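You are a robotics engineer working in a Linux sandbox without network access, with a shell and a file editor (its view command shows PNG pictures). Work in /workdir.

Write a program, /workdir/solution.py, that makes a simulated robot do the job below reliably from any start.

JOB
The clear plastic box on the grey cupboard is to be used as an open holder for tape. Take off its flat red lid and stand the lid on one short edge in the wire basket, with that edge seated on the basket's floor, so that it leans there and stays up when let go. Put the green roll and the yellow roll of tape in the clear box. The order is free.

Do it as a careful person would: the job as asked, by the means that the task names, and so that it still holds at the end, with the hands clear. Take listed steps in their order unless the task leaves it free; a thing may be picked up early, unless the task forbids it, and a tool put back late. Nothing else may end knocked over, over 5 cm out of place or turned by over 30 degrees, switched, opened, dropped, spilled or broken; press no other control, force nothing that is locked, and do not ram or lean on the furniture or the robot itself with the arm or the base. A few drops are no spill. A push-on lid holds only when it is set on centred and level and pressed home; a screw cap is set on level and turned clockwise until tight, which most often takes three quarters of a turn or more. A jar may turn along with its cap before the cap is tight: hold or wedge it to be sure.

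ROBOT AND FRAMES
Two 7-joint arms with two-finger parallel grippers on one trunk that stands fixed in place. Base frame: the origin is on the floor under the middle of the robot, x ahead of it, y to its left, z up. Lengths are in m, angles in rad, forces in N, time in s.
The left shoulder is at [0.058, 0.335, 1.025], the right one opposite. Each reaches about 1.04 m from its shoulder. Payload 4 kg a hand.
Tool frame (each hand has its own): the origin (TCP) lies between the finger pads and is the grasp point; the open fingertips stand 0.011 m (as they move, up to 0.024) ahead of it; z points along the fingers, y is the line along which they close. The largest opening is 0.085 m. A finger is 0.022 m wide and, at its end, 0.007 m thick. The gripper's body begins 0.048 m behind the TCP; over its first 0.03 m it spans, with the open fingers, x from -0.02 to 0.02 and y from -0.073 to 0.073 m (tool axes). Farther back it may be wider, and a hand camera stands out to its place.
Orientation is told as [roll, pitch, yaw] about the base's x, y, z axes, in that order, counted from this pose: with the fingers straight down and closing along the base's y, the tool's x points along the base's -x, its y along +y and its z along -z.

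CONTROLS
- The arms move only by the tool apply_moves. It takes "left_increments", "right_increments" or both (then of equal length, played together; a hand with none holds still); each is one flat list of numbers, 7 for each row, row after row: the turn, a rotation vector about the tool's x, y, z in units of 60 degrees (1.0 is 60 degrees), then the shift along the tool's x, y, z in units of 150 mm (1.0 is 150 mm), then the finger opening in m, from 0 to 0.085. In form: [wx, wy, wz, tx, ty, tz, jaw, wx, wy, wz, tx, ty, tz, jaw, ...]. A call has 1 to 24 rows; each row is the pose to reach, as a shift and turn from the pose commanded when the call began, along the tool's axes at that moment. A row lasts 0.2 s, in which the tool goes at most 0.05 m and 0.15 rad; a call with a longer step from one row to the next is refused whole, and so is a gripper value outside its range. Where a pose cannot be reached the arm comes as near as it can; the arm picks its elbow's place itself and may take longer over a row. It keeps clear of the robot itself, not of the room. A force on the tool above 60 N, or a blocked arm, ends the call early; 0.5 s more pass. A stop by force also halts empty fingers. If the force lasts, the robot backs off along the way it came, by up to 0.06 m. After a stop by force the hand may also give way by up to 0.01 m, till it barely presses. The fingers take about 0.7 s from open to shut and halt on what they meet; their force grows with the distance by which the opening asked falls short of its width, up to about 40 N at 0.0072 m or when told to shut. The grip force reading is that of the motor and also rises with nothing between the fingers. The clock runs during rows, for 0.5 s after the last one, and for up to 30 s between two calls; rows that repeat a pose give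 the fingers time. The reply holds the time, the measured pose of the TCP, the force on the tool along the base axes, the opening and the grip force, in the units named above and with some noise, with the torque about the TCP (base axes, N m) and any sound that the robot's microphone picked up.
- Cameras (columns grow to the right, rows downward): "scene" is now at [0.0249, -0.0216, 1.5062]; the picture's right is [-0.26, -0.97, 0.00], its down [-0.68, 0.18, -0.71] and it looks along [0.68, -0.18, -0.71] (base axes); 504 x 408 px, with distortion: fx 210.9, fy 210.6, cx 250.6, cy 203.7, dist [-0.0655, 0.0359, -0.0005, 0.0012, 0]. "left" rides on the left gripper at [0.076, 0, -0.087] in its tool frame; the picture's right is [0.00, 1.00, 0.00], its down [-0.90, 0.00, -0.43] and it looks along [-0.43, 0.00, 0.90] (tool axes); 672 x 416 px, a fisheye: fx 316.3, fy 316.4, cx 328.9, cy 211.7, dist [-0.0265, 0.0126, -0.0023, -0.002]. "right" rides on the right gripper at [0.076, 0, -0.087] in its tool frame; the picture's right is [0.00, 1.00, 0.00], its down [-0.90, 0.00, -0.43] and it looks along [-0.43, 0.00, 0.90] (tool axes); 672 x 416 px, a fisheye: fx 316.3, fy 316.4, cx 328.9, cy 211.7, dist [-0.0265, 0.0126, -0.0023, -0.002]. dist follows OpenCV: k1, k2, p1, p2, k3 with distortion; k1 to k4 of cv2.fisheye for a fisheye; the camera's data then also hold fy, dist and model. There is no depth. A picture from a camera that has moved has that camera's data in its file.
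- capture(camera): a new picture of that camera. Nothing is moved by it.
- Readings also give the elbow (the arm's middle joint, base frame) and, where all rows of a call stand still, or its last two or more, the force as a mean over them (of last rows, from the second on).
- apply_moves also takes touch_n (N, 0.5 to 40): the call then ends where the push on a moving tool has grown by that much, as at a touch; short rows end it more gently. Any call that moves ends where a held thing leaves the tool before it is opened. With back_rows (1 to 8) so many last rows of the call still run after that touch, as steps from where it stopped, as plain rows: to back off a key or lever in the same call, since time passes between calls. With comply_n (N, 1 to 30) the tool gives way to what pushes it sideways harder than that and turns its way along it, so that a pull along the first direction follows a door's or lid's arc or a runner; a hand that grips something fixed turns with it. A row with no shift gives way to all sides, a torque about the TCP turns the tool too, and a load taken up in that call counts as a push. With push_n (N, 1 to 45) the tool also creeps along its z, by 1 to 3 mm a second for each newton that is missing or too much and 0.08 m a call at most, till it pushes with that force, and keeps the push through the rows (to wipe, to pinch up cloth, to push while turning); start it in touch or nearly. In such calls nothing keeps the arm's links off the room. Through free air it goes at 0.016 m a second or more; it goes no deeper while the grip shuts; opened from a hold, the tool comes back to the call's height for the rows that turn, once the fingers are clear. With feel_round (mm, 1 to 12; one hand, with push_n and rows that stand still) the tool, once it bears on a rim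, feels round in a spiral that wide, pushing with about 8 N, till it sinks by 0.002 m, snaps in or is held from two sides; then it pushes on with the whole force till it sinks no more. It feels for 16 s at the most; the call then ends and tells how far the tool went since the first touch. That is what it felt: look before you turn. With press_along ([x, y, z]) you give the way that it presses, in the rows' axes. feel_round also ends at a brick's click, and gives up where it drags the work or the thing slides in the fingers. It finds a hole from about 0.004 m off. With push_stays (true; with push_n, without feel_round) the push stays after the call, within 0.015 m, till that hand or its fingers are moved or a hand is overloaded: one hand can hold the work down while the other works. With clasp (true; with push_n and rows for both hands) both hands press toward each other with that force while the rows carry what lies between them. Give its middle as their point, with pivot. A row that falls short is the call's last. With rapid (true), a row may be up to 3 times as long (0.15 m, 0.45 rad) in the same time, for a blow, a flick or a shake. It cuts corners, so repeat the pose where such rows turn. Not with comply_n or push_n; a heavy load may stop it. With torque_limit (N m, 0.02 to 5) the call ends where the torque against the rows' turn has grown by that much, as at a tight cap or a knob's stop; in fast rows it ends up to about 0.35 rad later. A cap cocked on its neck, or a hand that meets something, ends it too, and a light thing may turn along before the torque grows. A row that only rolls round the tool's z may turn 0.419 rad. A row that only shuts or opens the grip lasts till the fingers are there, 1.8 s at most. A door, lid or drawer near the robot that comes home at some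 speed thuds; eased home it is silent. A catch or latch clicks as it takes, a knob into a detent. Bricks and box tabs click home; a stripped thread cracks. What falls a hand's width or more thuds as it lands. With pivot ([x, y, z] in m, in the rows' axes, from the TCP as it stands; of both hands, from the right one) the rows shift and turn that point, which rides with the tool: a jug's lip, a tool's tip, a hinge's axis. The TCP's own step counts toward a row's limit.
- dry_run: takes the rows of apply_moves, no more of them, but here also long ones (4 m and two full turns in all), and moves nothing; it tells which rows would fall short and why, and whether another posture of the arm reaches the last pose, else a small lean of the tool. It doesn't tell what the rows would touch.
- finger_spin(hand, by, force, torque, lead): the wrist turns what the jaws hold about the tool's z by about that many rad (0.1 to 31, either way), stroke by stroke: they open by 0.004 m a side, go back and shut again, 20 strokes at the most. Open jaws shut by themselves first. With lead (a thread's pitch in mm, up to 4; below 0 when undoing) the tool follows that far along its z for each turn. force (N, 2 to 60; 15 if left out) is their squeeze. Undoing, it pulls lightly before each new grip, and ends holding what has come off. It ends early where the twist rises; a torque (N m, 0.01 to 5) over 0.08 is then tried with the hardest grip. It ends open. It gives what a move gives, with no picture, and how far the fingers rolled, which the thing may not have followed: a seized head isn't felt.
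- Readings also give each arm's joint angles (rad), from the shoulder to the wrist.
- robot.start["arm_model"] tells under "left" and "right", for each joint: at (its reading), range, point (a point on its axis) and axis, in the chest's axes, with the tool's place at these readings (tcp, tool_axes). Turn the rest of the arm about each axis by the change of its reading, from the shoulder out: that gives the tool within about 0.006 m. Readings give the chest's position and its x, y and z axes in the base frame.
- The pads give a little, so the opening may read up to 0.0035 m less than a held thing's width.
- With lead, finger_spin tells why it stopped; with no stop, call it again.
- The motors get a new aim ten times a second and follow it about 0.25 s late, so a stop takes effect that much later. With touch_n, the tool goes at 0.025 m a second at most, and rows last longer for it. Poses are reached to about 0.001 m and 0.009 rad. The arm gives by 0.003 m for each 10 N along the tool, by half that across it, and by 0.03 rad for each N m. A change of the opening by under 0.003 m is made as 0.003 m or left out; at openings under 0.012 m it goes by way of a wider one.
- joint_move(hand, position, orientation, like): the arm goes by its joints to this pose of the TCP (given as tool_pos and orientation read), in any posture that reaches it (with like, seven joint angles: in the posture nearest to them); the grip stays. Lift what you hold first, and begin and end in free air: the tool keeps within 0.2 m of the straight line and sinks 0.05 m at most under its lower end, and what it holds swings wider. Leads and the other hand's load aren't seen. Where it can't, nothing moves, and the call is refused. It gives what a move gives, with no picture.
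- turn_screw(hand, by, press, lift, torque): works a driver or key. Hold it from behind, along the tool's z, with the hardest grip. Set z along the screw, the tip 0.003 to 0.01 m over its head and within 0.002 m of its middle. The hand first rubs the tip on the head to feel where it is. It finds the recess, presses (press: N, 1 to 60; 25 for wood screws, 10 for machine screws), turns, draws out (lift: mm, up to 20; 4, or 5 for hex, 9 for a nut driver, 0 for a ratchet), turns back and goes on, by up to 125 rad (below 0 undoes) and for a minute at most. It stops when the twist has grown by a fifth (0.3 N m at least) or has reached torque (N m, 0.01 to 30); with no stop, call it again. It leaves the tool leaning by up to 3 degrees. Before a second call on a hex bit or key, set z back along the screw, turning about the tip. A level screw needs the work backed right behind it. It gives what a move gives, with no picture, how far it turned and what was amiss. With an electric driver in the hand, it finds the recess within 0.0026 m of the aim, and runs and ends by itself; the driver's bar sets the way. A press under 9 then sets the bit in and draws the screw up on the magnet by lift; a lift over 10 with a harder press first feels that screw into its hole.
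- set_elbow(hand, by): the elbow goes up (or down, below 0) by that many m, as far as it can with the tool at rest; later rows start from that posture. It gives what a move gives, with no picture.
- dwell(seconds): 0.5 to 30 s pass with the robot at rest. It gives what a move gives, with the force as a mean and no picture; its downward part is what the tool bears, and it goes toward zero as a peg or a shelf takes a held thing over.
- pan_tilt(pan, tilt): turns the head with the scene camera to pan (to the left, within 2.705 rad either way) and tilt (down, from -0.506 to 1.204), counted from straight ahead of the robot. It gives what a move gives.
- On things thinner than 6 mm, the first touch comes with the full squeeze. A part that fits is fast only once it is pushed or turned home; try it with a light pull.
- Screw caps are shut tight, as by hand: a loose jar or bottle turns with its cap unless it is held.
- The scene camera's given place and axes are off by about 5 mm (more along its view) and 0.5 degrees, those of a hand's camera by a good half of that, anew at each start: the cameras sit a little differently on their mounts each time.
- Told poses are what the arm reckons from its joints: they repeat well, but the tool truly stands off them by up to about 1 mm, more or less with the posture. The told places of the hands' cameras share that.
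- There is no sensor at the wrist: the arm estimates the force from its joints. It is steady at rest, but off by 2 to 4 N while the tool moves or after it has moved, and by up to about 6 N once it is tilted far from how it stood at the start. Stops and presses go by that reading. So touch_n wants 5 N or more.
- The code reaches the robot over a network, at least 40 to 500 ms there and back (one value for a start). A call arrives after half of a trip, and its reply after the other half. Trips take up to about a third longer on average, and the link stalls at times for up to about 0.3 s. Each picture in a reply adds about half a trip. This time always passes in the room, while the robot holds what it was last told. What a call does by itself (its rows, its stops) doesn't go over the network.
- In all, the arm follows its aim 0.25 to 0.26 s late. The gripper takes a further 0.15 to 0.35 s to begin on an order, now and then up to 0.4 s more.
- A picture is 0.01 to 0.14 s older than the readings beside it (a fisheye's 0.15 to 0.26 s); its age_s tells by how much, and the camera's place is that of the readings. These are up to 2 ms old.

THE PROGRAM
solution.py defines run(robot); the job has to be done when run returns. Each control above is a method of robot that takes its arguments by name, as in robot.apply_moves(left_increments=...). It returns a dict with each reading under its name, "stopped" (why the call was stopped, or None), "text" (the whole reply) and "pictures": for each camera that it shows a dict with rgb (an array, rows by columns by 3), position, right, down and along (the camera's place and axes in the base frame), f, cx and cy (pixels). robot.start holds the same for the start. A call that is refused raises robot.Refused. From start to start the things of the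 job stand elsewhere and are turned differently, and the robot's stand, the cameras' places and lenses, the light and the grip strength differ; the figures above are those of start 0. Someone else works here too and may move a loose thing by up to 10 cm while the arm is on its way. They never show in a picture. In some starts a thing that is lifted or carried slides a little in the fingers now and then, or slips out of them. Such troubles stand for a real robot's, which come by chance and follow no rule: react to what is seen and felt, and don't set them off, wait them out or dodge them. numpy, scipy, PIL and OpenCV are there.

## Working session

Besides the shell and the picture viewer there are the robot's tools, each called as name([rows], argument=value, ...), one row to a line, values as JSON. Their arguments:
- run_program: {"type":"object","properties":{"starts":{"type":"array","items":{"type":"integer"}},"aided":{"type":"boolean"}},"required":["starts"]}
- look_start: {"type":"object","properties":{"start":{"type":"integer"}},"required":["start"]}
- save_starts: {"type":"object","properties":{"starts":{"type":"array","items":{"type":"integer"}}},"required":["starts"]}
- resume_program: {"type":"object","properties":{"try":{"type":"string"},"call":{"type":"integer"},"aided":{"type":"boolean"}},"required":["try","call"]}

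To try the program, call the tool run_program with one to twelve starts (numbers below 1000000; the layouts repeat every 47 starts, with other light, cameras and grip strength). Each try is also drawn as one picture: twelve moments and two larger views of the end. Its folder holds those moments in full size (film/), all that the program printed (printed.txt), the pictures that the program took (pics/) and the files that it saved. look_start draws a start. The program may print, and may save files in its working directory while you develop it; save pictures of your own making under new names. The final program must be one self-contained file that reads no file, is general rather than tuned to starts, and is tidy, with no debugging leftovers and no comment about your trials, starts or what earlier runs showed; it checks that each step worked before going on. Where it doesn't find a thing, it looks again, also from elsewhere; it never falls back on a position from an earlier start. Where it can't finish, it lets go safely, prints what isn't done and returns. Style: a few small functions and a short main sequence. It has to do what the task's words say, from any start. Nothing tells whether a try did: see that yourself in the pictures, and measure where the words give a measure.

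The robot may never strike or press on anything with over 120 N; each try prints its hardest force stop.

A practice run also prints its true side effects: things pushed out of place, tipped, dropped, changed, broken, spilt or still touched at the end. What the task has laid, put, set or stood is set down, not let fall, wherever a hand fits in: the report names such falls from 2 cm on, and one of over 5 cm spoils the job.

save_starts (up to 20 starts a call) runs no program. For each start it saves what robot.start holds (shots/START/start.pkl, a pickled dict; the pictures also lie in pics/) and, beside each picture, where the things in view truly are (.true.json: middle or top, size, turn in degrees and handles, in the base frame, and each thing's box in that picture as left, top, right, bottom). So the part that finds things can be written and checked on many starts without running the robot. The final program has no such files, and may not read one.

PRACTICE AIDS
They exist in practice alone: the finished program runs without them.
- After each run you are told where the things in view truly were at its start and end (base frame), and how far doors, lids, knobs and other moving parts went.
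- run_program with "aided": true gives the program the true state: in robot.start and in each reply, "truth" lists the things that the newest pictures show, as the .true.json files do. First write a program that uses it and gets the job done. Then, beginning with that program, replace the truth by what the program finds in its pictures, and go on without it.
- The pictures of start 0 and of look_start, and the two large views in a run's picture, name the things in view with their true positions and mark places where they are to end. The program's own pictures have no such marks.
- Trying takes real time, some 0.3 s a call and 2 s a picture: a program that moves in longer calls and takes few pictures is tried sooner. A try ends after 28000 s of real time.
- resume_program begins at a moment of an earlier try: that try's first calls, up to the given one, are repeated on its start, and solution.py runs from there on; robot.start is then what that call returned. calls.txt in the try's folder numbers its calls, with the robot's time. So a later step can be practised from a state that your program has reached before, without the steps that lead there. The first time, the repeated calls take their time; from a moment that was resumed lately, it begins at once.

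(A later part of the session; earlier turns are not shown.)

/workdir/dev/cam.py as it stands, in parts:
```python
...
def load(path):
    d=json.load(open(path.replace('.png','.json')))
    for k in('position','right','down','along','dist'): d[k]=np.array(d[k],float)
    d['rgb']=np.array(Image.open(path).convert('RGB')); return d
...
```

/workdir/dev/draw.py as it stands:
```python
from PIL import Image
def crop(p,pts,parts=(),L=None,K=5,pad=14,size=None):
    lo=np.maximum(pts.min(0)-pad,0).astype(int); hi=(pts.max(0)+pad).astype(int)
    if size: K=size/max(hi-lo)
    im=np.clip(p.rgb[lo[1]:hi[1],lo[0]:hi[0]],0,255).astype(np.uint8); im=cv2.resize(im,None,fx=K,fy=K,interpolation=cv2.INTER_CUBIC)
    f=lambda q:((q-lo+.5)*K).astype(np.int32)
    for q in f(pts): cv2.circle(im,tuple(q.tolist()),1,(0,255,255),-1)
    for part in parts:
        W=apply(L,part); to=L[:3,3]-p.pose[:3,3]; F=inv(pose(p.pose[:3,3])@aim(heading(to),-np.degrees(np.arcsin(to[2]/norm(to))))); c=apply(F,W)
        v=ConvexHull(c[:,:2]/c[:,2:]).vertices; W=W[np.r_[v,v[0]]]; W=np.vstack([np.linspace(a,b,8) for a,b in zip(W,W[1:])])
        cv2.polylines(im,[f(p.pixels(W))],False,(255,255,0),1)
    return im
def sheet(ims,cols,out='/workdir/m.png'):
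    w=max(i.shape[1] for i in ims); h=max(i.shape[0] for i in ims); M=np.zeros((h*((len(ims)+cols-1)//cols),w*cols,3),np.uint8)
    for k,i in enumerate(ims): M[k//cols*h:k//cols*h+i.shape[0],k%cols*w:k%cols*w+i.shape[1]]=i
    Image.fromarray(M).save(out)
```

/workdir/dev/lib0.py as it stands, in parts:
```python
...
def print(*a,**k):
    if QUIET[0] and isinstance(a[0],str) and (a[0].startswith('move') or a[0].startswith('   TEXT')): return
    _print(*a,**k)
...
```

```bash
cd /workdir && cat src/e_look.py src/f_rolls.py src/g_lid.py src/h_main.py
```

```text
# ---------------------------------------------------------------- finding things

LEVEL = np.array([0.02, 0.02, 1e-5, 1e-5, 1e-5, 0.2])
LOOSE = np.array([0.01, 0.01, 0.01, 0.2, 0.2, 0.2])
IN_HAND = np.array([0.01, 0.01, 0.001, 0.02, 0.02, 0.2])
CUPBOARD = ((-0.345, -0.205, -1), (0.63, 0.24, 1))


def look_at(arms, scene, hand, target, distance, liking=None):
    """Brings a hand's camera to the free viewpoint that is liked best; by default a steep one."""
    bearing = heading(target - SHOULDER[hand])
    angles = np.array(list(product(range(-100, 101, 10), range(25, 76, 10))))
    tools = np.array([pose(target) @ aim(bearing + yaw, pitch, 90) @ shift(z=-distance) @ inv(CAMERA)
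                      for yaw, pitch in angles])
    rating = liking(tools @ CAMERA) if liking else -np.abs(angles - [0, 65]) @ [0.004, 0.02]
    free = reaches(hand, tools) & (clearance(tools, hand_balls(OPEN), scene) > 0.04)
    free &= between_hands(tools, OPEN, arms.tool(OTHER[hand]), OPEN) > 0.04
    if not free.any():
        raise Failed("no free viewpoint")
    arms.travel(hand, scene, tools[np.where(free, rating, -np.inf).argmax()])


def spot_level(picture, colour, parts, rest, allowed):
    """The pose of a thing of that colour that lies level at an allowed place, or None."""
    corners, fits = apply(rest, np.vstack(parts)), []
    for outline in picture.outlines(colour):
        ground = picture.on_level(outline, TOP + corners[:, 2].mean())
        middle, sides, yaw = cv2.minAreaRect(ground[:, :2].astype(np.float32))
        if 0.7 < max(sides) / np.ptp(corners[:, 0]) < 1.8 and allowed(np.r_[middle, TOP]):
            guess = flat(middle, yaw + 90 * (sides[1] > sides[0])) @ rest
            fits.append(fit_outline([(picture, outline)], parts, guess, LEVEL))
    note("spot", colour, [(f[0][:2, 3], f[1]) for f in fits])  #D
    return max(fits, key=lambda fit: fit[1], default=(None, 0))


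def spot_closed_box(pictures):
    """The box's pose by the lid on it, with its y toward the robot, or None."""
    lid, share = max((spot_level(picture, "red", LID, LID_ON_BOX, lambda place: norm(place[:2]) < 1.2)
                      for picture in pictures), key=lambda fit: fit[1])
    if share > 0.55:
        return lid @ inv(LID_ON_BOX) @ turn("z", 180 * (lid[:2, 1] @ lid[:2, 3] > 0))


def spot_roll(pictures, scene, colour):
    def allowed(place):
        return inside(CUPBOARD, apply(inv(scene["room"]), place))

    roll, share = max((spot_level(picture, colour, ROLL, np.eye(4), allowed) for picture in pictures),
                      key=lambda fit: fit[1])
    if share > 0.5:
        return flat(roll[:2, 3])


def spot_basket(pictures, scene, place=None):
    basket, match = max((fit_basket(picture, basket_guess(picture, scene["room"]) if place is None else place)
                         for picture in pictures), key=lambda fit: fit[1])
    note("basket", basket[:2, 3], heading(basket[:, 0]) % 180, match)  #D
    if match > 1.2:
        return basket @ turn("z", 180 * (basket[:, 0] @ scene.get("basket", basket)[:, 0] < 0))


def follow_lid(pictures, guess, spread):
    """The lid's pose near a guess, or None."""
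    views = []
    for picture in pictures:
        to = guess[:3, 3] - picture.pose[:3, 3]
        views += [(picture, outline) for outline in picture.outlines("red")
                  if np.median(norm(np.cross(picture.rays(outline), to), axis=1)) < 0.13]
    lid, share = fit_outline(views, LID, guess, spread) if views else (None, 0)
    note("follow", share, lid is not None and difference(guess, lid) * [1e3, 1e3, 1e3, 57.3, 57.3, 57.3], lid is not None and apply(lid, [0, 0, -0.0085]))  #D
    if share > 0.45:
        return lid


def find_room(arms):
    """The frame of the cupboard, from the start's pictures or else from a sweep of the head."""
    box = spot_closed_box(map(Picture, arms.robot.start["pictures"].values()))
    for pan in (0, 0.8, -0.8):
        if box is None:
            for hand in HANDS:
                arms.rest(hand, {"room": turn("z", np.degrees(pan)) @ shift(0.8)})
            arms.call("pan_tilt", pan=pan, tilt=0.75)
            box = spot_closed_box([arms.picture("scene")])
    if box is None:
        raise Failed("the box with the red lid is nowhere to be seen")
    return box


def survey(arms, scene):
    """Looks over the cupboard with both hands and brings the scene up to date."""
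    room = scene["room"]
    look_at(arms, scene, "right", apply(room, [-0.2, 0.04, 0]), 0.38)
    look_at(arms, scene, "left", apply(room, [0.08, 0, 0]), 0.38)
    pictures = [arms.picture(hand) for hand in HANDS]
    box = spot_closed_box(pictures)
    if box is not None:
        scene["box"], scene["lid"] = box, box @ LID_ON_BOX
        scene["basket"] = spot_basket(pictures[:1], scene)
    for colour in ROLLS:
        roll = spot_roll(pictures, scene, colour)
        if roll is not None:
            scene[colour] = roll


# ---------------------------------------------------------------- the rolls

ROLLS = ("green", "yellow")
ROLL_BALLS = np.array([[0.0215 * np.cos(a), 0.0215 * np.sin(a), 0.0095, 0.0095] for a in np.arange(8) * np.pi / 4])
HOVER = shift(z=0.08)
SPINS = np.array([turn("z", yaw) for yaw in range(0, 360, 10)])


def roll_grips():
    """Grips on a roll, by its wall or across it: the tool's pose, the opening before, the width and a cost."""
    for tilt in range(0, 65, 8):
        lean = np.radians(tilt)
        height = 0.003 + 0.011 * np.sin(lean)
        ahead = (0.011 / np.cos(lean) - 0.011 * np.cos(lean) + (0.019 - height) * np.tan(lean)) / 2
        kinds = [(ahead, side * 0.0213, 0.038, 0.019) for side in (1, -1) if tilt < 35] + [(0.004, 0, OPEN, 0.062)]
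        for x, y, opening, width in kinds:
            yield shift(x, y, height) @ aim(0, 90 - tilt) @ shift(z=-tip(width)), opening, width, lean ** 2


def room_for(hand, tools, jaw, scene, *ignored):
    """The clearance of poses that are approached from above; -1 for those out of reach."""
    room = np.full(len(tools), -1.0)
    bearing = heading(tools[:, :3, 3].mean(axis=0) - SHOULDER[hand])
    able = (norm(to_wrist(hand, tools), axis=1) < REACH) & (tools[:, :3, 0] @ turn("z", bearing)[:3, 0] > -0.3)
    if able.any():
        able[able] = reaches(hand, tools[able]) & reaches(hand, shift(z=0.06) @ tools[able])
        room[able] = np.minimum(*(clearance(shift(z=z) @ tools[able], hand_balls(jaw), scene, *ignored)
                                  for z in (0, 0.05)))
    return room


def plan_roll(scene, colour, goals, costs):
    """The best way to take a roll to one of the goals: hand, grip, opening, width and the two tool poses."""
    goals, costs = (goals[:, None] @ SPINS).reshape(-1, 4, 4), np.repeat(costs, len(SPINS))
    plans = []
    for hand, (grip, opening, width, cost) in product(HANDS, roll_grips()):
        picks, places = scene[colour] @ SPINS @ grip, goals @ grip
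        at_pick = np.minimum(room_for(hand, picks, opening, scene, colour), 0.007)
        if at_pick.max() > 0.002:
            at_place = np.minimum(room_for(hand, places, width + 0.01, scene, colour), 0.006)
            rating = np.where(at_place > 0, 200 * at_place - costs, -np.inf)
            pick = (200 * at_pick - norm(to_wrist(hand, picks), axis=1)).argmax()
            plans.append((rating.max() + 200 * at_pick[pick] - 2 * cost,
                          hand, grip, opening, width, picks[pick], places[rating.argmax()]))
    best = max(plans, key=lambda plan: plan[0], default=[-np.inf])
    note("roll plan", best[0], best[1:2], best[3:5])  #D
    return best[1:] if best[0] > -np.inf else None


def places_in_box(scene, colour):
    """Poses of a roll with its lowest edge on the box's floor, and what speaks against each."""
    leans = [turn("xy", across, along) for across, along in product(range(-16, 17, 8), range(-24, 25, 6))]
    goals = np.array([scene["box"] @ shift(x, 0, 0.004 + 0.031 * norm(lean[:2, 2])) @ lean
                      for x in (0.036, -0.036) for lean in leans])
    goals = goals[clearance(goals, ROLL_BALLS, scene, colour, "box", "lid") > -0.003]
    return goals, 30 * (goals[:, 2, 3] - TOP) - 10 * apply(inv(scene["box"]), goals[:, :3, 3])[:, 0]


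def move_roll(arms, scene, colour, plan):
    hand, grip, opening, width, pick, place = plan
    arms.rest(OTHER[hand], scene)
    arms.travel(hand, scene, lifted(hand, HOVER @ pick, 0), pick, HOVER @ pick, HOVER @ place, place)
    roll = spot_roll([arms.picture(hand)], scene, colour)
    if roll is None or not near(roll, scene[colour], 0.01):
        raise Failed(f"the {colour} roll is no longer there")
    pick = roll @ inv(scene.pop(colour)) @ pick
    arms.grip(hand, opening)
    arms.move(hand, shift(z=0.025) @ pick, step=0.02)
    arms.move(hand, pick, step=0.005, touch_n=10)
    if abs(arms.grip(hand, 0) - width) > 0.006:
        raise Failed(f"the fingers missed the {colour} roll")
    arms.carry(hand, scene, held(ROLL_BALLS, grip), lifted(hand, HOVER @ place, 0), place)
    if abs(arms.width(hand) - width) > 0.006:
        raise Failed(f"the {colour} roll slipped")
    arms.picture(hand)  #D
    arms.feel(hand, shift(z=0.06) @ place, place, step=0.005, touch_n=8)
    arms.grip(hand, width + 0.003, width + 0.012)
    scene[colour] = flat((place @ inv(grip))[:3, 3])
    arms.move(hand, shift(z=0.06) @ place, lifted(hand, HOVER @ place, 0), step=0.01)
    arms.grip(hand, OPEN)


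# ---------------------------------------------------------------- the lid

LID_BALLS = np.array([[x, y, -0.012, 0.018] for x in (-0.072, -0.036, 0, 0.036, 0.072) for y in (-0.032, 0, 0.032)])
HALF_TURN = turn("z", 180)
BACK = shift(z=-0.06)
HOLD = [shift(x, 0, z) @ aim(0, 20) for x, z in ((-0.105, 0.1), (-0.105, 0.04), (-0.052, 0.022))]
# The lower fingertip ends up under the box's flange, so after the pull the lid is tipped up and drawn forward.
PEEL = [shift(0, y, z) @ aim(-90, pitch, -90) @ shift(z=-tip(0.017)) for y, z, pitch in
        ((0.075, -0.0085, 0), (0.042, -0.0085, 0), (0.042, -0.006, -9), (0.052, -0.005, -9), (0.052, 0.015, -4))]
LID_GRIPS = [shift(0.05, side * 0.021, -0.0085) @ aim(-side * (90 + angle), 0, roll) @ shift(z=-tip(0.017))
             for side in (1, -1) for angle in (0, 15, 30, 45) for roll in (90, -90)]
MEETINGS = np.array([shift(x, y, z) @ turn("zy", yaw, roll) for x, y, z, yaw, roll in product(
    (-0.28, -0.2, -0.12, -0.04), (0.04, 0.1, 0.16, 0.3), (0.15, 0.22), range(0, 360, 15), range(0, 360, 45))])

# The handle halves the basket, so the lid's foot goes into one half and turns to its diagonal on the way down.
# Each stage: the middle of the foot in the basket's frame (mm), then yaw, lean and tilt in the lid's own plane.
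WAY_IN = np.array([[40, -9, 80, -104, 13, -13], [41, -9, 42, -104, 13, -13], [41.4, -11.3, 31, -115.4, 13, -13],
                   [38.8, -15.5, 23.5, -120, 13, -13], [38.8, -15.5, 20, -120, 13, -13]])
UPRIGHT = pose((0, 0, 0.085), np.array([[0, 1, 0], [0, 0, 1], [1, 0, 0]]))
WAYS_IN = [np.array([side @ shift(*row[:3] / 1000) @ turn("zxy", *row[3:]) @ UPRIGHT for row in rows])
           for side in (np.eye(4), HALF_TURN) for rows in (WAY_IN, WAY_IN * [1, -1, 1, -1, 1, -1] + [0, 0, 0, 180, 0, 0])]


def take_off_lid(arms, scene, along):
    """The right hand holds the box a little above the cupboard while the left one peels the lid off."""
    peel = shift(along) @ PEEL
    lift, = cheapest([(z, shift(z=z)) for z in np.arange(0.03, 0.11, 0.005) if clearance(
        shift(z=z) @ scene["lid"] @ peel, hand_balls(0.03), scene, "lid", "box").min() > 0.008], "the lid is hemmed in")
    arms.travel("right", scene, *scene["box"] @ HOLD)
    box = spot_closed_box([arms.picture("left")])
    if box is None or not near(box, scene["box"], 0.008, 4):
        raise Failed("the box is no longer there")
    arms.move("right", *box @ HOLD[1:], step=0.005, touch_n=15)
    if not 0.07 < arms.grip("right", 0) < 0.083:
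        raise Failed("the fingers missed the box")
    arms.move("right", lift @ box @ HOLD[2], step=0.01)
    lid = follow_lid([arms.picture("left")], lift @ box @ LID_ON_BOX, LEVEL)
    if lid is None:
        raise Failed("the lid is hidden")
    note("box by grip", lift[2, 3], difference(lid @ inv(LID_ON_BOX) @ HOLD[2], arms.tool("right")) * [1e3, 1e3, 1e3, 57.3, 57.3, 57.3])  #D
    arms.grip("left", 0.03)
    arms.travel("left", scene, *lid @ peel)
    arms.move("left", lid @ peel[1], step=0.005)
    arms.grip("left", 0)
    for pull in (0.022, 0.034, 0.048):
        check_held(arms, "left")
        arms.feel("left", shift(z=pull) @ lid @ peel[1], shift(z=0.002) @ lid @ peel[1], step=0.003)
        if not arms.feel("left", *lid @ peel[2:], step=0.003, touch_n=9):
            break
        arms.feel("left", lid @ peel[1], step=0.003)
    check_held(arms, "left")
    arms.feel("right", box @ HOLD[2], step=0.005, touch_n=10)
    arms.grip("right", OPEN)
    arms.move("right", *box @ HOLD[1::-1], step=0.012)
    scene["box"] = box
    del scene["lid"]
    return peel[1]


def plan_standing(scene, choices):
    """Of (hand, grip, bonus) choices, the best for standing the lid in the basket, with the lid's way in."""
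    plans = []
    for (hand, grip, bonus), way in product(choices, WAYS_IN):
        tools = scene["basket"] @ way @ grip
        tools = np.array([*tools, tools[-1] @ BACK])
        room = clearance(tools, hand_balls(0.06), scene, "lid").min()
        if reaches(hand, tools).all() and room > 0.008:
            beside = clearance(scene["basket"] @ way[-1:], LID_BALLS, scene, "lid", "basket", "room")[0]
            rating = bonus + 40 * min(room, 0.03) + 40 * min(beside, 0.015) + 0.5 * tools[-1, 2, 0]
            plans.append((strain(hand, tools).max() - rating, hand, grip, way))
    return cheapest(plans, "the basket is out of reach")


def handovers(scene, giver, now, grip, wanted):
    """For each wanted grip of the other hand, the cheapest handover: cost, lid's pose, giver's grip, taker's grip."""
    taker, balls, lids = OTHER[giver], hand_balls(0.045), scene["room"] @ MEETINGS
    lids = lids[reaches(giver, lids @ grip) & reaches(giver, lids @ grip @ BACK)]
    lids = lids[np.minimum(clearance(lids @ grip, balls, scene), clearance(lids, LID_BALLS, scene)) > 0.02]
    ways = difference(now, lids @ grip)
    costs = 2 * norm(ways[:, :3], axis=1) + norm(ways[:, 3:], axis=1) + strain(giver, lids @ grip)
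    costs += ~inside(CUPBOARD, apply(inv(scene["room"]), lids[:, :3, 3]), -0.07)
    for new, twist in product(wanted, (np.eye(4), HALF_TURN)):
        apart, tools = between_hands([twist @ new], 0.045, grip, 0.045)[0], lids @ twist @ new
        able = (apart > 0.012) & reaches(taker, tools) & reaches(taker, tools @ BACK)
        able[able] = np.minimum(clearance(tools[able], balls, scene), clearance(tools[able] @ BACK, balls, scene)) > 0.02
        if able.any():
            total = np.where(able, costs + strain(taker, tools) - 40 * min(apart, 0.02), np.inf)
            yield total.min(), lids[total.argmin()] @ twist, twist @ grip, new


def plan_handover(scene, giver, now, grip, hand, wanted):
    """The next handover on the way to that hand and grip; a hand changes its own grip by way of the other one."""
    if giver != hand:
        plans = handovers(scene, giver, now, grip, [wanted])
    else:
        plans = [(cost + 0.7 * back[0], lid, old, new) for cost, lid, old, new in handovers(scene, giver, now, grip, LID_GRIPS)
                 for back in handovers(scene, OTHER[giver], lid @ new, new, [wanted])]
    return cheapest(plans, "the lid cannot change hands")


def check_held(arms, hand):
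    if not 0.012 < arms.width(hand) < 0.024:
        raise Failed("the lid slipped out of the fingers")


def hand_over(arms, scene, giver, plan, later):
    """Passes the lid to the other hand. Returns that hand and its grip."""
    taker, (lid, grip, new) = OTHER[giver], plan
    note("handover", apply(inv(scene["room"]), lid[:3, 3]), lid[:3, 0], lid[:3, 2], between_hands([new], 0.045, grip, 0.045))  #D
    ready = lid @ new @ BACK
    arms.travel(taker, scene, lifted(taker, ready, OVER_ALL), ready, lid @ new, *(stage @ new for stage in later))
    arms.carry(giver, scene, held(LID_BALLS, grip), lid @ grip)
    check_held(arms, giver)
    lid = follow_lid([arms.picture(hand) for hand in HANDS], arms.tool(giver) @ inv(grip), LOOSE)
    if lid is None:
        raise Failed("the lid is not seen in the hand")
    arms.grip(taker, 0.045)
    arms.move(taker, lid @ new @ BACK)
    arms.move(taker, lid @ new, step=0.012)
    arms.grip(taker, 0)
    check_held(arms, taker)
    arms.grip(giver, 0.045)
    arms.move(giver, arms.tool(giver) @ BACK, step=0.02)
    arms.grip(giver, OPEN)
    arms.rest(giver, scene)
    return taker, new


def stand_lid(arms, scene, hand, grip, way):
    """Sets the lid into the basket while the other hand's camera watches, and lets go."""
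    watcher = OTHER[hand]
    lids = scene["basket"] @ way
    arms.carry(hand, scene, held(LID_BALLS, grip), *lids @ grip)
    across = np.cross([0, 0, 1], lids[0, :3, 3] - SHOULDER[hand]) * SENSE[hand][0]
    look_at(arms, {**scene, "lid": lids[0]}, watcher, apply(lids[-1], [0, 0, 0]), 0.3,
            lambda views: np.abs(views[:, :3, 2] @ lids[-1, :3, 2]) - views[:, 2, 2] - 2 * (views[:, :3, 2] @ across > 0))
    pictures = [arms.picture(watcher), arms.picture(hand)]
    check_held(arms, hand)
    lid = follow_lid(pictures, arms.tool(hand) @ inv(grip), IN_HAND)
    basket = spot_basket(pictures[:1], scene, scene["basket"][:3, 3])
    if lid is None or basket is None:
        raise Failed("the lid and the basket are not both seen")
    scene["basket"], grip = basket, inv(lid) @ arms.tool(hand)
    tools = basket @ way @ grip
    arms.move(hand, *tools[:2], step=0.008)
    if not arms.feel(hand, tools[2], step=0.002, touch_n=8):
        arms.feel(hand, *tools[3:], step=0.0008, touch_n=5)
    in_basket("felt", basket, arms.tool(hand) @ inv(grip))  #D
    lid = follow_lid([arms.picture(watcher), arms.picture(hand)], arms.tool(hand) @ inv(grip), IN_HAND)
    in_basket("seen", basket, lid)  #D
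    arms.grip(hand, 0.021, 0.028, 0.036, 0.046, 0.06)
    lid = follow_lid([arms.picture(watcher), arms.picture(hand)], lid, LOOSE)
    in_basket("open", basket, lid)  #D
    arms.move(hand, arms.tool(hand) @ BACK, step=0.008)
    scene["lid"] = follow_lid([arms.picture(watcher), arms.picture(hand)], lid, LOOSE)
    in_basket("left", basket, scene["lid"])  #D
    arms.grip(hand, OPEN)


def move_lid(arms, scene):
    hand, wanted, way = plan_standing(scene, [(hand, grip, 0.5 * (hand == "right")) for hand in HANDS for grip in LID_GRIPS])
    holder, grip = "left", take_off_lid(arms, scene, 0)
    while holder != hand or grip is not wanted:
        plan = plan_handover(scene, holder, arms.tool(holder), grip, hand, wanted)
        holder, grip = hand_over(arms, scene, holder, plan, scene["basket"] @ way if holder != hand else [])
    stand_lid(arms, scene, hand, grip, way)


def run(robot):
    arms = Arms(robot)
    scene = {"room": find_room(arms)}
    survey(arms, scene)
    scene["room"] = scene["box"]
    move_lid(arms, scene)
    for colour in ROLLS:
        move_roll(arms, scene, colour, plan_roll(scene, colour, *places_in_box(scene, colour)))
    survey(arms, scene)
```

```bash
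cd /workdir && cat dev/build.sh dev/wrap.py dev/env.py dev/tr.sh; cat dev/dyn.py
```

```text
#!/bin/bash
cd /workdir
if [ "$1" = final ]; then cat src/*.py | grep -v '#D$' > solution.py; else cat src/*.py dev/wrap.py "$@" > solution.py; fi
python -m py_compile solution.py && wc -l solution.py

# ======== dev wrapper
import traceback, pickle, time
np.set_printoptions(suppress=True,linewidth=250,precision=4)
_LOG=open('trace.txt','w'); _PICS=[]; TEST={}
def note(*a): print('#',*[round(float(x),3) if isinstance(x,float) else x for x in a],file=_LOG,flush=True)
def in_basket(tag,basket,lid):
    if lid is None: return note(tag,None)
    L=inv(basket)@lid@inv(UPRIGHT); x=np.r_[L[:3,3]*1e3,Rotation.from_matrix(L[:3,:3]).as_euler('ZXY',degrees=True)]
    if x[0]<0: x=x*[-1,-1,1,1,1,1]+[0,0,0,180,0,0]
    x[3]=(x[3]+180)%360-180
    if x[3]>-90: x=x*[1,-1,1,-1,1,-1]+[0,0,0,-180,0,0]
    note('INBASKET',tag,x.round(1))
class _Proxy:
    def __init__(s,r): s.r=r; s.start=r.start; s.Refused=r.Refused; s.n=0; s.last={}
    def __getattr__(s,name):
        def f(**k):
            s.n+=1; st=traceback.extract_stack(); where='>'.join(x.name for x in st[:-1] if x.filename==st[-1].filename and x.name not in('run','call','<listcomp>','<genexpr>'))
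            try: r=getattr(s.r,name)(**k)
            except s.r.Refused as e: print(s.n,name,where,'REFUSED',e,file=_LOG,flush=True); raise
            h=k.get('hand') or k.get('camera') or ('left' if 'left_increments' in k else 'right' if 'right_increments' in k else None)
            o=f"{s.n} t{r.get('t')} {where} {h}"
            if name=='dry_run': o+=' '+r['text']
            elif name=='capture': _PICS.append((s.n,h,r['pictures'][h],r.get('truth'))); o+=f' PIC{len(_PICS)}'
            elif h: o+=f" p{r[h+'_tool_pos']} F{r[h+'_wrist_force']} w{r[h+'_grip_width']} q{np.round(r[h+'_joint angles'],1).tolist()}".replace(', ',',')
            if 'like' in k and np.abs(np.array(k['like'])-r[h+'_joint angles']).max()>0.5: o+=f" UNLIKE{np.round(k['like'],1).tolist()}"
            if r.get('stopped'): o+=' STOP '+str(r['stopped'])[:160]
            x={a:b for a,b in r.items() if a not in s.start and a not in('truth','taken') and 'mean force' not in a and 'joints allow' not in a and name!='dry_run'}
            if x: o+=' X'+str(x)[:200]
            if name!='dwell' or x: print(o,file=_LOG,flush=True)
            for t in r.get('truth') or []:
                if t['name'] in('lid','store box','wire basket','insulating tape'):
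                    v=f"{t['centre']} y{t['yaw']} t{t['tilt']} {t['foot_top_z']}"; L=s.last.setdefault(t['name'],[])
                    w=np.r_[np.array(t['centre'])*1e3,t['yaw']*('tape' not in t['name']),t['tilt']]
                    if all(np.abs(w-o).max()>1.5 for o in L[-3 if 'tape' in t['name'] else -1:]) or (name=='capture' and t['name'] in TEST.get('always',())): print('     =',t['name'],v,file=_LOG,flush=True); L.append(w)
            if r.get('truth'): TEST['truth']={t['name']:t for t in r['truth']}
            return {a:b for a,b in r.items() if a!='truth'}
        return f
_run=run
def run(robot):
    try: _setup(robot); _run(_Proxy(robot))
    except Exception as e:
        traceback.print_exc(file=_LOG); _LOG.flush(); print('EXC',repr(e)[:200])
    finally: pickle.dump(_PICS,open('pics.pkl','wb')); note('cpu',time.process_time())
def _setup(robot): pass
def resumed(robot,**jaw):
    a=Arms.__new__(Arms); a.robot=robot; a.readings=robot.start; a.jaw={h:jaw.get(h,OPEN) for h in HANDS}; a.mount={}; a.call('dwell',seconds=0.5); return a
def brief(arms):
    t=TEST['truth']; return ' | '.join(f"{t[k]['centre']} t{t[k]['tilt']} {t[k]['foot_top_z']}" for k in('lid','store box'))+f" FL{arms.readings['left_wrist_force']} FR{arms.readings['right_wrist_force']} w{arms.width('left')}"
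import sys,time,glob,pickle; sys.path.insert(0,'/workdir/dev')
def note(*a): pass
exec(''.join(open(f).read() for f in sorted(glob.glob('/workdir/src/*.py'))))
np.set_printoptions(suppress=True,linewidth=200,precision=3)
from layouts import layouts
def scenes():
    for s,l in layouts().items():
        b=flat(l['box']['centre'],l['box']['yaw']); sc=dict(room=b,box=b,lid=b@LID_ON_BOX,basket=flat(l['basket'][0]['centre'],l['basket'][0]['yaw']))
        for n,t in zip(('green','yellow'),l['rolls']): sc[n]=flat(t['centre'])
        yield s,sc
exec(open('/workdir/dev/draw.py').read())
def pics(run):
    s=int(run.split('start')[1]); out=[]
    st=pickle.load(open(f'/workdir/shots/{s}/start.pkl','rb')) if glob.glob(f'/workdir/shots/{s}') else pickle.load(open(f'/workdir/runs/{run}/start.pkl','rb'))
    class R: start=st
    a=Arms(R)
    for n,h,d,t in pickle.load(open(f'/workdir/runs/{run}/pics.pkl','rb')):
        p=Picture(d); p.tool=p.pose@inv(CAMERA); p.pose=p.pose@a.mount.get(h,np.eye(4)); p.truth={x['name']:x for x in t or []}; p.all=t; p.hand=h; p.n=n; p.raw=d['rgb']; out.append(p)
    return [None]+out
#!/bin/bash
sed 's/move_lid>//; s/>move>feel/>mv/; s/np.float64//g; s/array//g' /workdir/runs/$1/trace.txt | cut -c1-${2:-190}
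"""batch rigid-body sim of the lid in the (fixed) basket, mm and s"""
import numpy as np
from scipy.spatial.transform import Rotation as Rot
R00=np.array([[1,0,0],[0,0,-1],[0,1,0.]])
LX,LY,H,FL=57,33.5,32,7
s2=np.sqrt(.5)
def planes(L):
    L=np.array(L,float)
    while len(L)<7: L=np.vstack([L,L[-1]])
    return L
OUT=[[1,0,0,49],[-1,0,0,49],[0,-1,0,0],[s2,-s2,0,19*s2],[-s2,-s2,0,19*s2]]
BODY=planes(OUT+[[0,0,-1,0],[0,0,1,17]])
PLATE=planes(OUT+[[0,0,-1,0],[0,0,1,7]])
FLAP=planes([[1,0,0,25],[-1,0,0,25],[0,-1,0,.5],[0,1,0,2],[0,0,-1,-6],[0,0,1,28]])
def skirt(i,j,k):
    o=np.array(OUT[i],float); inner=-o; inner[3]+=2
    return planes([o,inner,OUT[j],OUT[k],[0,0,-1,0],[0,0,1,17]])
SK=[skirt(0,3,3),skirt(1,4,4),skirt(3,0,2),skirt(4,1,2)]
def pairs():
    P=[]
    rim=[([-LX-5,LY,H],[LX+5,LY,H]),([-LX-5,-LY,H],[LX+5,-LY,H]),([LX,-LY-5,H],[LX,LY+5,H])]
    for s in rim: P+=[(s,0,BODY),(s,0,FLAP)]
    for s in[([0,36,30],[0,30,58.5]),([0,-36,30],[0,-30,58.5]),([0,-30,58.5],[0,30,58.5])]:
        P+=[(s,1.6,q) for q in[PLATE]+SK]
    return np.array([p[0][0] for p in P],float),np.array([p[0][1] for p in P],float),np.array([p[1] for p in P],float),np.array([p[2] for p in P])
SA,SB,SR,PL=pairs()
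NAMES=['y+','y+flap','y-','y-flap','end','endflap']+[f'{a}:{b}' for a in('post+','post-','bar') for b in('plate','sk+','sk-','ch+','ch-')]
LP=np.array([[s*19,0,c] for s in(1,-1) for c in(0,17)]+[[s*25,-.5,c] for s in(1,-1) for c in(6,28)],float)
NAMES+=[f'{w}:v{i}' for w in('floor','xwall','ywall') for i in range(8)]
COM=np.array([0,85,6.5]); INERT=np.array([2600.,850.,3350.])
def pose(X):
    X=np.atleast_2d(X); R=Rot.from_euler('ZXY',np.radians(X[:,3:6])).as_matrix()@R00
    return X[:,:3]+R@COM,R
def unpose(c,R): return np.column_stack([c-R@COM,np.degrees(Rot.from_matrix(R@R00.T).as_euler('ZXY'))])
def contacts(c,R):
    """gap, point, normal (force direction on the lid), world"""
    t=c-R@COM
    A=np.einsum('nsj,njk->nsk',SA[None]-t[:,None],R); D=np.einsum('sj,njk->nsk',SB-SA,R)
    al=np.einsum('nsk,spk->nsp',A,PL[...,:3])-PL[...,3]; be=np.einsum('nsk,spk->nsp',D,PL[...,:3])+1e-9
    bi=np.where(be>0,be,np.nan)[...,:,None]; bj=np.where(be<=0,be,np.nan)[...,None,:]
    w=-bj/(bi-bj); val=w*al[...,:,None]+(1-w)*al[...,None,:]
    val=np.nan_to_num(val,nan=-1e9).reshape(*al.shape[:2],-1); k=val.argmax(-1); i,j=k//7,k%7
    g=lambda a,i:np.take_along_axis(a,i[...,None],-1)[...,0]
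    b1,b2,a1,a2=g(be,i),g(be,j),g(al,i),g(al,j); den=np.where(np.abs(b1-b2)<1e-12,1e-12,b1-b2)
    u=(a2-a1)/den; w=(-b2/den)[...,None]; S=np.arange(len(SA))[None]
    n=w*PL[S,i,:3]+(1-w)*PL[S,j,:3]
    uc=np.clip(u,0,1); f=al+be*uc[...,None]; m=f.argmax(-1); d=f.max(-1)
    end=(uc!=u)|(np.linalg.norm(n,axis=-1)<0.05)
    n=np.where(end[...,None],PL[S,m,:3],n); nn=np.linalg.norm(n,axis=-1)
    d=d/nn-SR; n=-np.einsum('njk,nsk->nsj',R,n/nn[...,None])
    p=SA+uc[...,None]*(SB-SA)+n*SR[:,None]
    W=t[:,None]+np.einsum('njk,vk->nvj',R,LP); N=len(c)
    low=np.where(W[...,2]<H-1,0,50.)
    nx=np.zeros((N,8,3)); nx[...,0]=-np.sign(W[...,0]); ny=np.zeros((N,8,3)); ny[...,1]=-np.sign(W[...,1]); nz=np.zeros((N,8,3)); nz[...,2]=1
    return (np.concatenate([d,W[...,2]-FL,LX-np.abs(W[...,0])+low,LY-np.abs(W[...,1])+low],1),np.concatenate([p,W,W,W],1),np.concatenate([n,nz,nx,ny],1))
def simulate(X,mu,T=0.8,dt=4e-4,hold=0.0,damp=3.0):
    """hold: time for which the orientation is kept while it sinks (frictionless sideways)"""
    c,R=pose(X); N=len(c); v=np.zeros((N,3)); om=np.zeros((N,3)); k=1.5e5; cd=120.
    mu=np.broadcast_to(mu,(N,))[:,None]; st=None
    for it in range(int((T+hold)/dt)):
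        held=it*dt<hold
        if it%2==0:
            d,p,n=contacts(c,R); r=p-c[:,None]
            if st is None: st=np.zeros_like(p)
        vp=v[:,None]+np.cross(om[:,None],r); vn=(vp*n).sum(-1)
        if it%2: d=d+vn*dt
        fn=np.where((d<0)&(d>-2.5),np.maximum(-k*d-cd*vn,0),0)
        vt=vp-vn[...,None]*n; st=st+vt*dt; st-=n*(st*n).sum(-1)[...,None]
        ft=-k*0.6*st-cd*0.5*vt; lim=(0 if held else mu)*fn; m=np.linalg.norm(ft,axis=-1)+1e-9; sc=np.minimum(1,lim/m)
        ft*=sc[...,None]; st=np.where((sc<1)[...,None],-ft/(k*0.6),st)
        F=fn[...,None]*n+ft; Fs=F.sum(1); Fs[:,2]-=9810; tau=np.cross(r,F).sum(1)
        v=(v+dt*Fs)*(1-dt*(80 if held else damp))
        if not held:
            om=(om+dt*np.einsum('njk,nk->nj',R,np.einsum('nj,njk->nk',tau,R)/INERT))*(1-dt*damp)
        dead=R[:,2,1]<0.45; v[dead]=0; om[dead]=0
        c=c+v*dt; R=Rot.from_rotvec(om*dt).as_matrix()@R
    W=(c-R@COM)[:,None]+np.einsum('njk,vk->nvj',R,LP)
    return dict(X=unpose(c,R),ok=(R[:,2,1]>0.46)&(np.linalg.norm(om,axis=1)<0.15),gap=W[...,2].min(1)-FL,tilt=np.degrees(np.arccos(R[:,2,1])),fn=fn,com=c,
                gap2=np.maximum(W[:,LP[:,0]>0,2].min(1),W[:,LP[:,0]<0,2].min(1))-FL)
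def describe(o,i): return f"{o['X'][i].round(1)} gap {o['gap'][i]:.1f}/{o['gap2'][i]:.1f} tilt {o['tilt'][i]:.0f} com {o['com'][i].round(0)} "+' '.join(f"{NAMES[j]}={o['fn'][i,j]/9810:.2f}" for j in np.nonzero(o['fn'][i]>50)[0])
```

View /workdir/start0/pics/000_scene.png

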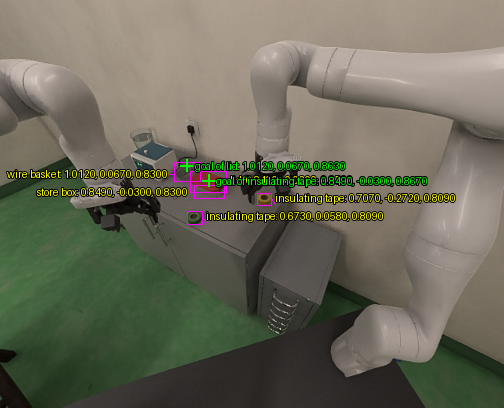

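```bash
cd /workdir && ls runs; ls runs/031_start2 runs/031_start2/pics runs/031_start2/film; cat shots/0/pics/*scene*.true.json | python -c "
import json,sys
for t in json.load(sys.stdin): print(t)" 2>/dev/null | cut -c1-330 | head -30
```

```text
003_start0
004_start27
005_start20
006_start20
007_start13
008_start13
009_start20
010_start13
011_start13
012_start13
013_start13
014_start13
015_start27
016_start27
017_start27
018_start27
019_start13
020_start13
021_start13
022_start13
023_start13
024_start13
025_start13
026_start13
027_start0
027_start1
027_start13
027_start15
027_start17
027_start20
027_start22
027_start27
027_start29
027_start3
027_start6
027_start9
028_start7
029_start2
029_start30
029_start7
030_start2
030_start7
031_start2
031_start30
031_start7
032_start2
runs/031_start2:
calls.txt
film
film.png
pics
pics.pkl
printed.txt
solution.py
trace.txt

runs/031_start2/film:
00_0s.png
01_27s.png
02_40s.png
03_60s.png
04_78s.png
05_96s.png
06_110s.png
07_135s.png
08_165s.png
09_196s.png
10_219s.png
11_248s.png

runs/031_start2/pics:
000_left.json
000_left.png
000_right.json
000_right.png
000_scene.json
000_scene.png
008_left.json
008_left.png
010_right.json
010_right.png
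015_left.json
015_left.png
023_left.json
023_left.png
053_left.json
053_left.png
055_right.json
055_right.png
075_left.json
075_left.png
077_right.json
077_right.png
084_left.json
084_left.png
086_right.json
086_right.png
094_left.json
094_left.png
096_right.json
096_right.png
100_left.json
100_left.png
102_right.json
102_right.png
112_right.json
112_right.png
122_right.json
122_right.png
133_right.json
133_right.png
144_right.json
144_right.png
158_left.json
158_left.png
160_right.json
160_right.png
time_s
things
```

View /workdir/runs/031_start2/film.png

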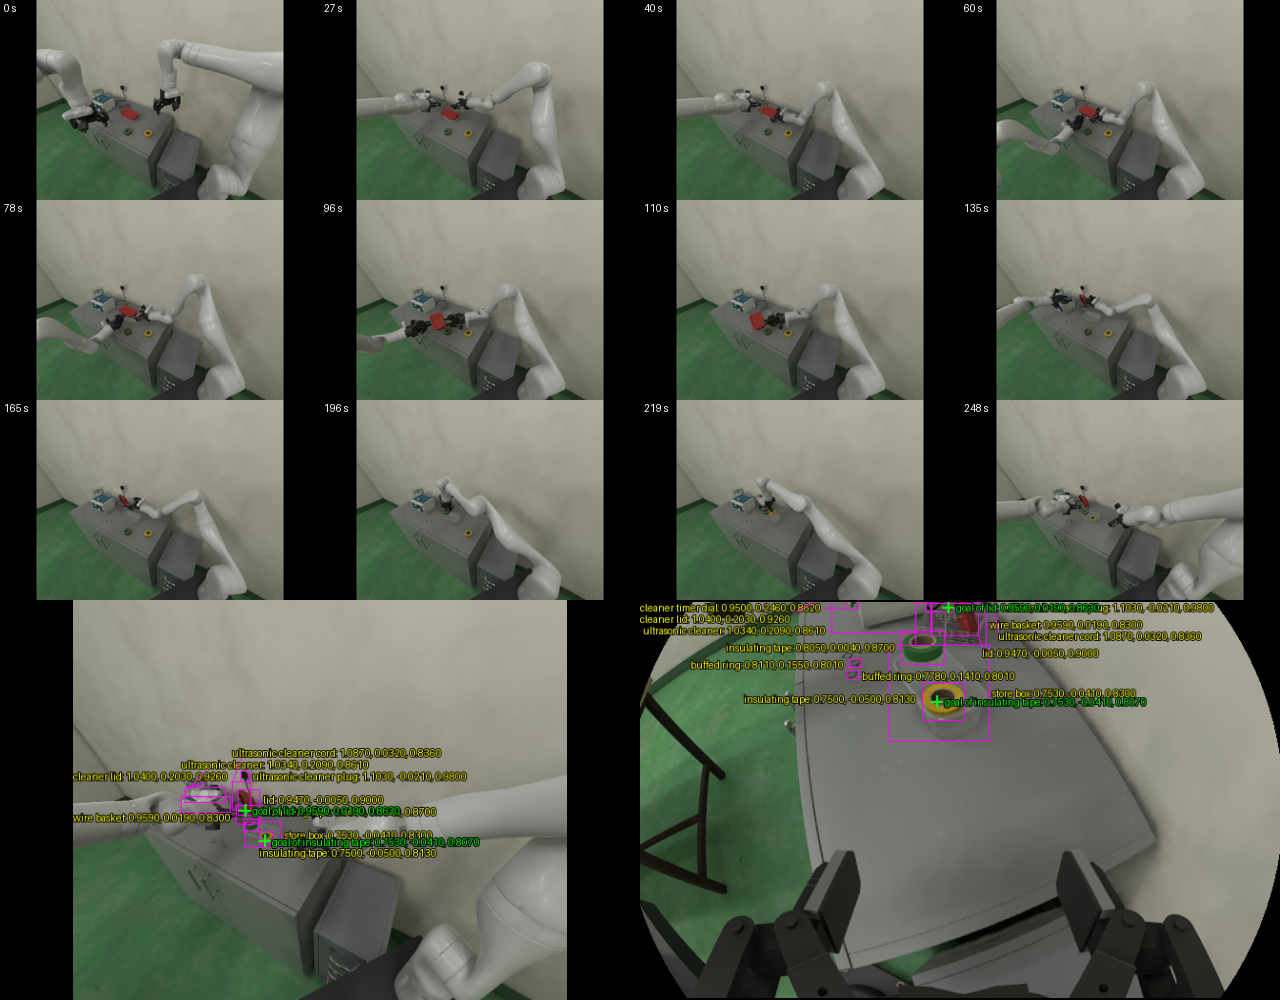

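```bash
cd /workdir && python -c "
import json,glob
for t in json.load(open(glob.glob('shots/0/pics/*scene*.true.json')[0]))['things']: print(t)" | cut -c1-420 | head -30; cat runs/031_start2/printed.txt | head -30; dev/tr.sh 031_start2 170 | sed -n '75,135p'
```

```text
{'name': 'store box', 'centre': [0.849, -0.03, 0.83], 'size': [0.162, 0.09, 0.061], 'yaw': 45.0, 'tilt': 0, 'foot_top_z': [0.8, 0.861], 'box': [194, 185, 224, 198]}
{'name': 'lid', 'centre': [0.849, -0.03, 0.859], 'size': [0.17, 0.098, 0.017], 'yaw': 45.0, 'tilt': 0, 'foot_top_z': [0.851, 0.868], 'box': [190, 171, 226, 192]}
{'name': 'wire basket', 'centre': [1.012, 0.067, 0.83], 'size': [0.124, 0.077, 0.06], 'yaw': 124.0, 'tilt': 0, 'foot_top_z': [0.8, 0.86], 'box': [174, 162, 200, 181]}
{'name': 'insulating tape', 'centre': [0.673, 0.058, 0.809], 'size': [0.062, 0.062, 0.019], 'yaw': -8.0, 'tilt': 0, 'foot_top_z': [0.8, 0.819], 'box': [187, 211, 202, 224]}
{'name': 'insulating tape', 'centre': [0.707, -0.272, 0.809], 'size': [0.062, 0.062, 0.019], 'yaw': -174.0, 'tilt': 0, 'foot_top_z': [0.8, 0.819], 'box': [257, 193, 271, 205]}
42 tNone hand_over>picture right PIC6
# follow 0.453 [ 0.8005  1.2995  1.7107  1.3983 -0.4573  1.1083] [0.6427 0.0668 0.9434]
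43 t92.3 hand_over>grip right p[0.592,-0.0455,1.0842] F[-1.2,-0.6,-0.2] w0.0452 q[-0.2,0.8,-0.3,1.6,1.7,-1.4,0.8]
44 t93.8 hand_over>mv right p[0.5928,-0.0472,0.9456] F[-1.1,-1.4,-1.0] w0.0452 q[-0.2,1.1,-0.2,1.6,1.7,-1.4,1.1]
45 t95.5 hand_over>mv right p[0.5964,0.0114,0.9443] F[-1.2,-1.4,0.3] w0.0452 q[-0.1,1.1,-0.3,1.6,1.6,-1.3,1.1]
46 t98.0 hand_over>grip right p[0.5971,0.0111,0.9444] F[-1.9,-4.4,-0.1] w0.0168 q[-0.1,1.1,-0.3,1.6,1.6,-1.3,1.1]
     = lid [0.645, 0.07, 0.944] y11.0 t0 [0.935, 0.952]
47 t100.5 hand_over>grip left p[0.6316,0.1355,0.9433] F[-1.6,1.4,-0.3] w0.0455 q[-0.3,1.1,-0.1,1.5,-1.5,1.5,1.1]
48 t102.0 hand_over>mv left p[0.6197,0.1931,0.9412] F[-2.2,-0.7,-0.1] w0.0455 q[-0.3,1.1,-0.0,1.5,-1.4,1.6,1.1]
49 t103.7 hand_over>grip left p[0.6197,0.1927,0.9413] F[-2.2,-0.8,0.1] w0.0853 q[-0.3,1.1,-0.0,1.5,-1.4,1.6,1.1]
50 t105.2 hand_over>rest>rise>mv left p[0.6197,0.1931,1.085] F[-2.5,0.3,0.3] w0.0853 q[-0.4,0.8,-0.1,1.5,-1.4,1.6,0.8]
51 t110.3 hand_over>rest>swing left p[0.5629,0.471,1.1481] F[-1.0,-1.8,-0.3] w0.0853 q[-0.3,0.3,0.0,1.3,-0.0,1.3,0.0]
52 t111.9 stand_lid>carry>mv right p[0.5973,0.0122,0.9449] F[-1.2,-2.8,0.9] w0.0165 q[-0.1,1.1,-0.3,1.6,1.6,-1.3,1.1]
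53 tNone stand_lid>carry right every row is in reach
54 t115.5 stand_lid>carry>mv right p[0.8866,-0.0111,1.0027] F[0.6,-1.7,0.7] w0.0165 q[0.1,1.2,-0.7,1.3,-0.1,-0.8,1.0]
     = lid [0.946, -0.003, 0.958] y-29.0 t77 [0.865, 1.05]
55 t121.2 stand_lid>look_at>travel>swing left p[0.8763,0.1203,1.0305] F[-2.1,-0.4,-1.6] w0.0853 q[-0.1,1.1,-0.3,0.7,-1.1,1.0,1.7]
56 t122.3 stand_lid>look_at>travel>mv left p[0.8757,0.1197,1.0123] F[-2.3,0.4,-1.1] w0.0853 q[-0.2,1.1,-0.3,0.8,-1.1,1.0,1.7]
58 tNone stand_lid>picture left PIC7
60 tNone stand_lid>picture right PIC8
# follow 0.599 [-3.6343 -3.2132  1.2864 -0.5744  0.5252 -0.4204] [ 0.9477 -0.0044  0.9566]
# basket [0.96   0.0178] 94.0 2.0788767
61 t128.5 stand_lid>mv right p[0.8845,-0.0109,0.9669] F[0.6,-1.4,-0.3] w0.0165 q[0.0,1.2,-0.7,1.3,-0.0,-0.9,0.9]
     = lid [0.944, -0.002, 0.922] y-26.0 t77 [0.829, 1.015]
62 t131.4 stand_lid>feel right p[0.8864,-0.0295,0.9557] F[0.5,-1.7,0.5] w0.0165 q[-0.1,1.3,-0.8,1.3,0.4,-0.7,0.7]
     = lid [0.943, -0.008, 0.911] y-15.0 t77 [0.818, 1.004]
63 t135.5 stand_lid>feel right p[0.8916,-0.0329,0.9456] F[0.3,-2.6,2.3] w0.0165 q[-0.2,1.4,-0.8,1.3,0.6,-0.6,0.6]
     = lid [0.947, -0.007, 0.902] y-9.0 t77 [0.808, 0.995]
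     = wire basket [0.959, 0.019, 0.83] y96.0 t0 [0.8, 0.86]
# INBASKET felt [  38.9  -17.4   21.7 -119.8   13.3  -13.5]
65 tNone stand_lid>picture left PIC9
67 tNone stand_lid>picture right PIC10
# follow 0.502 [ 0.3432 -0.2466 -0.2805 -0.31   -0.0794  0.3827] [ 0.9484 -0.0079  0.9   ]
# INBASKET seen [  38.1  -17.7   21.5 -119.5   13.   -13.9]
68 t140.0 stand_lid>grip right p[0.8909,-0.0326,0.9443] F[0.6,-1.7,0.6] w0.0215 q[-0.2,1.4,-0.8,1.3,0.6,-0.6,0.6]
     = lid [0.947, -0.005, 0.9] y-15.0 t74 [0.808, 0.992]
69 t141.5 stand_lid>grip right p[0.8909,-0.0327,0.9445] F[0.6,-1.7,0.6] w0.0284 q[-0.2,1.4,-0.8,1.3,0.6,-0.6,0.6]
70 t142.9 stand_lid>grip right p[0.8909,-0.0327,0.9445] F[0.6,-1.8,0.6] w0.0365 q[-0.2,1.4,-0.8,1.3,0.6,-0.6,0.6]
71 t144.4 stand_lid>grip right p[0.8909,-0.0327,0.9445] F[0.6,-1.7,0.6] w0.0464 q[-0.2,1.4,-0.8,1.3,0.6,-0.6,0.6]
72 t146.1 stand_lid>grip right p[0.8909,-0.0327,0.9445] F[0.6,-1.7,0.6] w0.0603 q[-0.2,1.4,-0.8,1.3,0.6,-0.6,0.6]
74 tNone stand_lid>picture left PIC11
76 tNone stand_lid>picture right PIC12
# follow 0.501 [-0.5409 -1.0142 -2.22    2.9198  2.2162 -1.7092] [ 0.948  -0.0058  0.8988]
# INBASKET open [  39.8  -17.2   21.  -121.9   15.8  -11.6]
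77 t151.8 stand_lid>mv right p[0.8413,-0.0663,0.9459] F[-0.3,-2.2,-0.6] w0.0603 q[-0.3,1.3,-0.8,1.5,0.6,-0.7,0.6]
79 tNone stand_lid>picture left PIC13
81 tNone stand_lid>picture right PIC14
# follow 0.703 [-0.1033  0.0018 -0.2076 -0.2152 -0.1129  0.6136] [ 0.9479 -0.0056  0.8987]
# INBASKET left [  39.   -17.7   21.  -121.7   15.6  -12.2]
82 t156.4 stand_lid>grip right p[0.8414,-0.0659,0.9461] F[-0.3,-2.2,-0.6] w0.0853 q[-0.3,1.3,-0.8,1.5,0.6,-0.7,0.6]
# roll plan 2.608 ('right',) (0.038, 0.019)
83 t158.8 move_roll>rest>rise>mv left p[0.876,0.1215,1.0302] F[-2.5,-0.5,0.0] w0.0853 q[-0.2,1.1,-0.3,0.7,-1.1,1.0,1.7]
84 t165.2 move_roll>rest>swing left p[0.5625,0.4703,1.1474] F[-1.2,-0.2,0.2] w0.0853 q[-0.3,0.2,0.0,1.3,-0.0,1.2,0.0]
85 t166.5 move_roll>travel>rise>mv right p[0.8419,-0.0666,1.0669] F[0.3,-3.4,-1.0] w0.0853 q[-0.3,1.1,-0.9,1.5,0.5,-0.6,0.6]
86 t173.2 move_roll>travel>swing right p[0.6218,-0.0024,1.0219] F[0.3,-0.7,-0.2] w0.0853 q[0.5,0.8,-0.2,0.8,0.2,1.5,-0.5]
87 t174.5 move_roll>travel>mv right p[0.6224,-0.0025,0.9093] F[1.5,-1.6,0.0] w0.0853 q[0.5,0.8,-0.2,1.0,0.2,1.2,-0.5]
89 tNone move_roll>picture right PIC15
# spot green [(([0.6205, 0.0181]), (0.7289719626168224))]
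90 t177.9 move_roll>grip right p[0.6213,-0.0024,0.9091] F[1.5,-1.6,-0.6] w0.038 q[0.5,0.8,-0.2,1.0,0.2,1.2,-0.5]
91 t179.5 move_roll>mv right p[0.6218,-0.0025,0.8538] F[1.4,-0.2,-0.6] w0.038 q[0.4,0.9,-0.2,1.1,0.3,1.0,-0.5]
92 t181.4 move_roll>mv right p[0.6225,-0.0045,0.8277] F[1.3,-0.7,0.5] w0.038 q[0.5,0.9,-0.2,1.1,0.3,1.0,-0.5]
```

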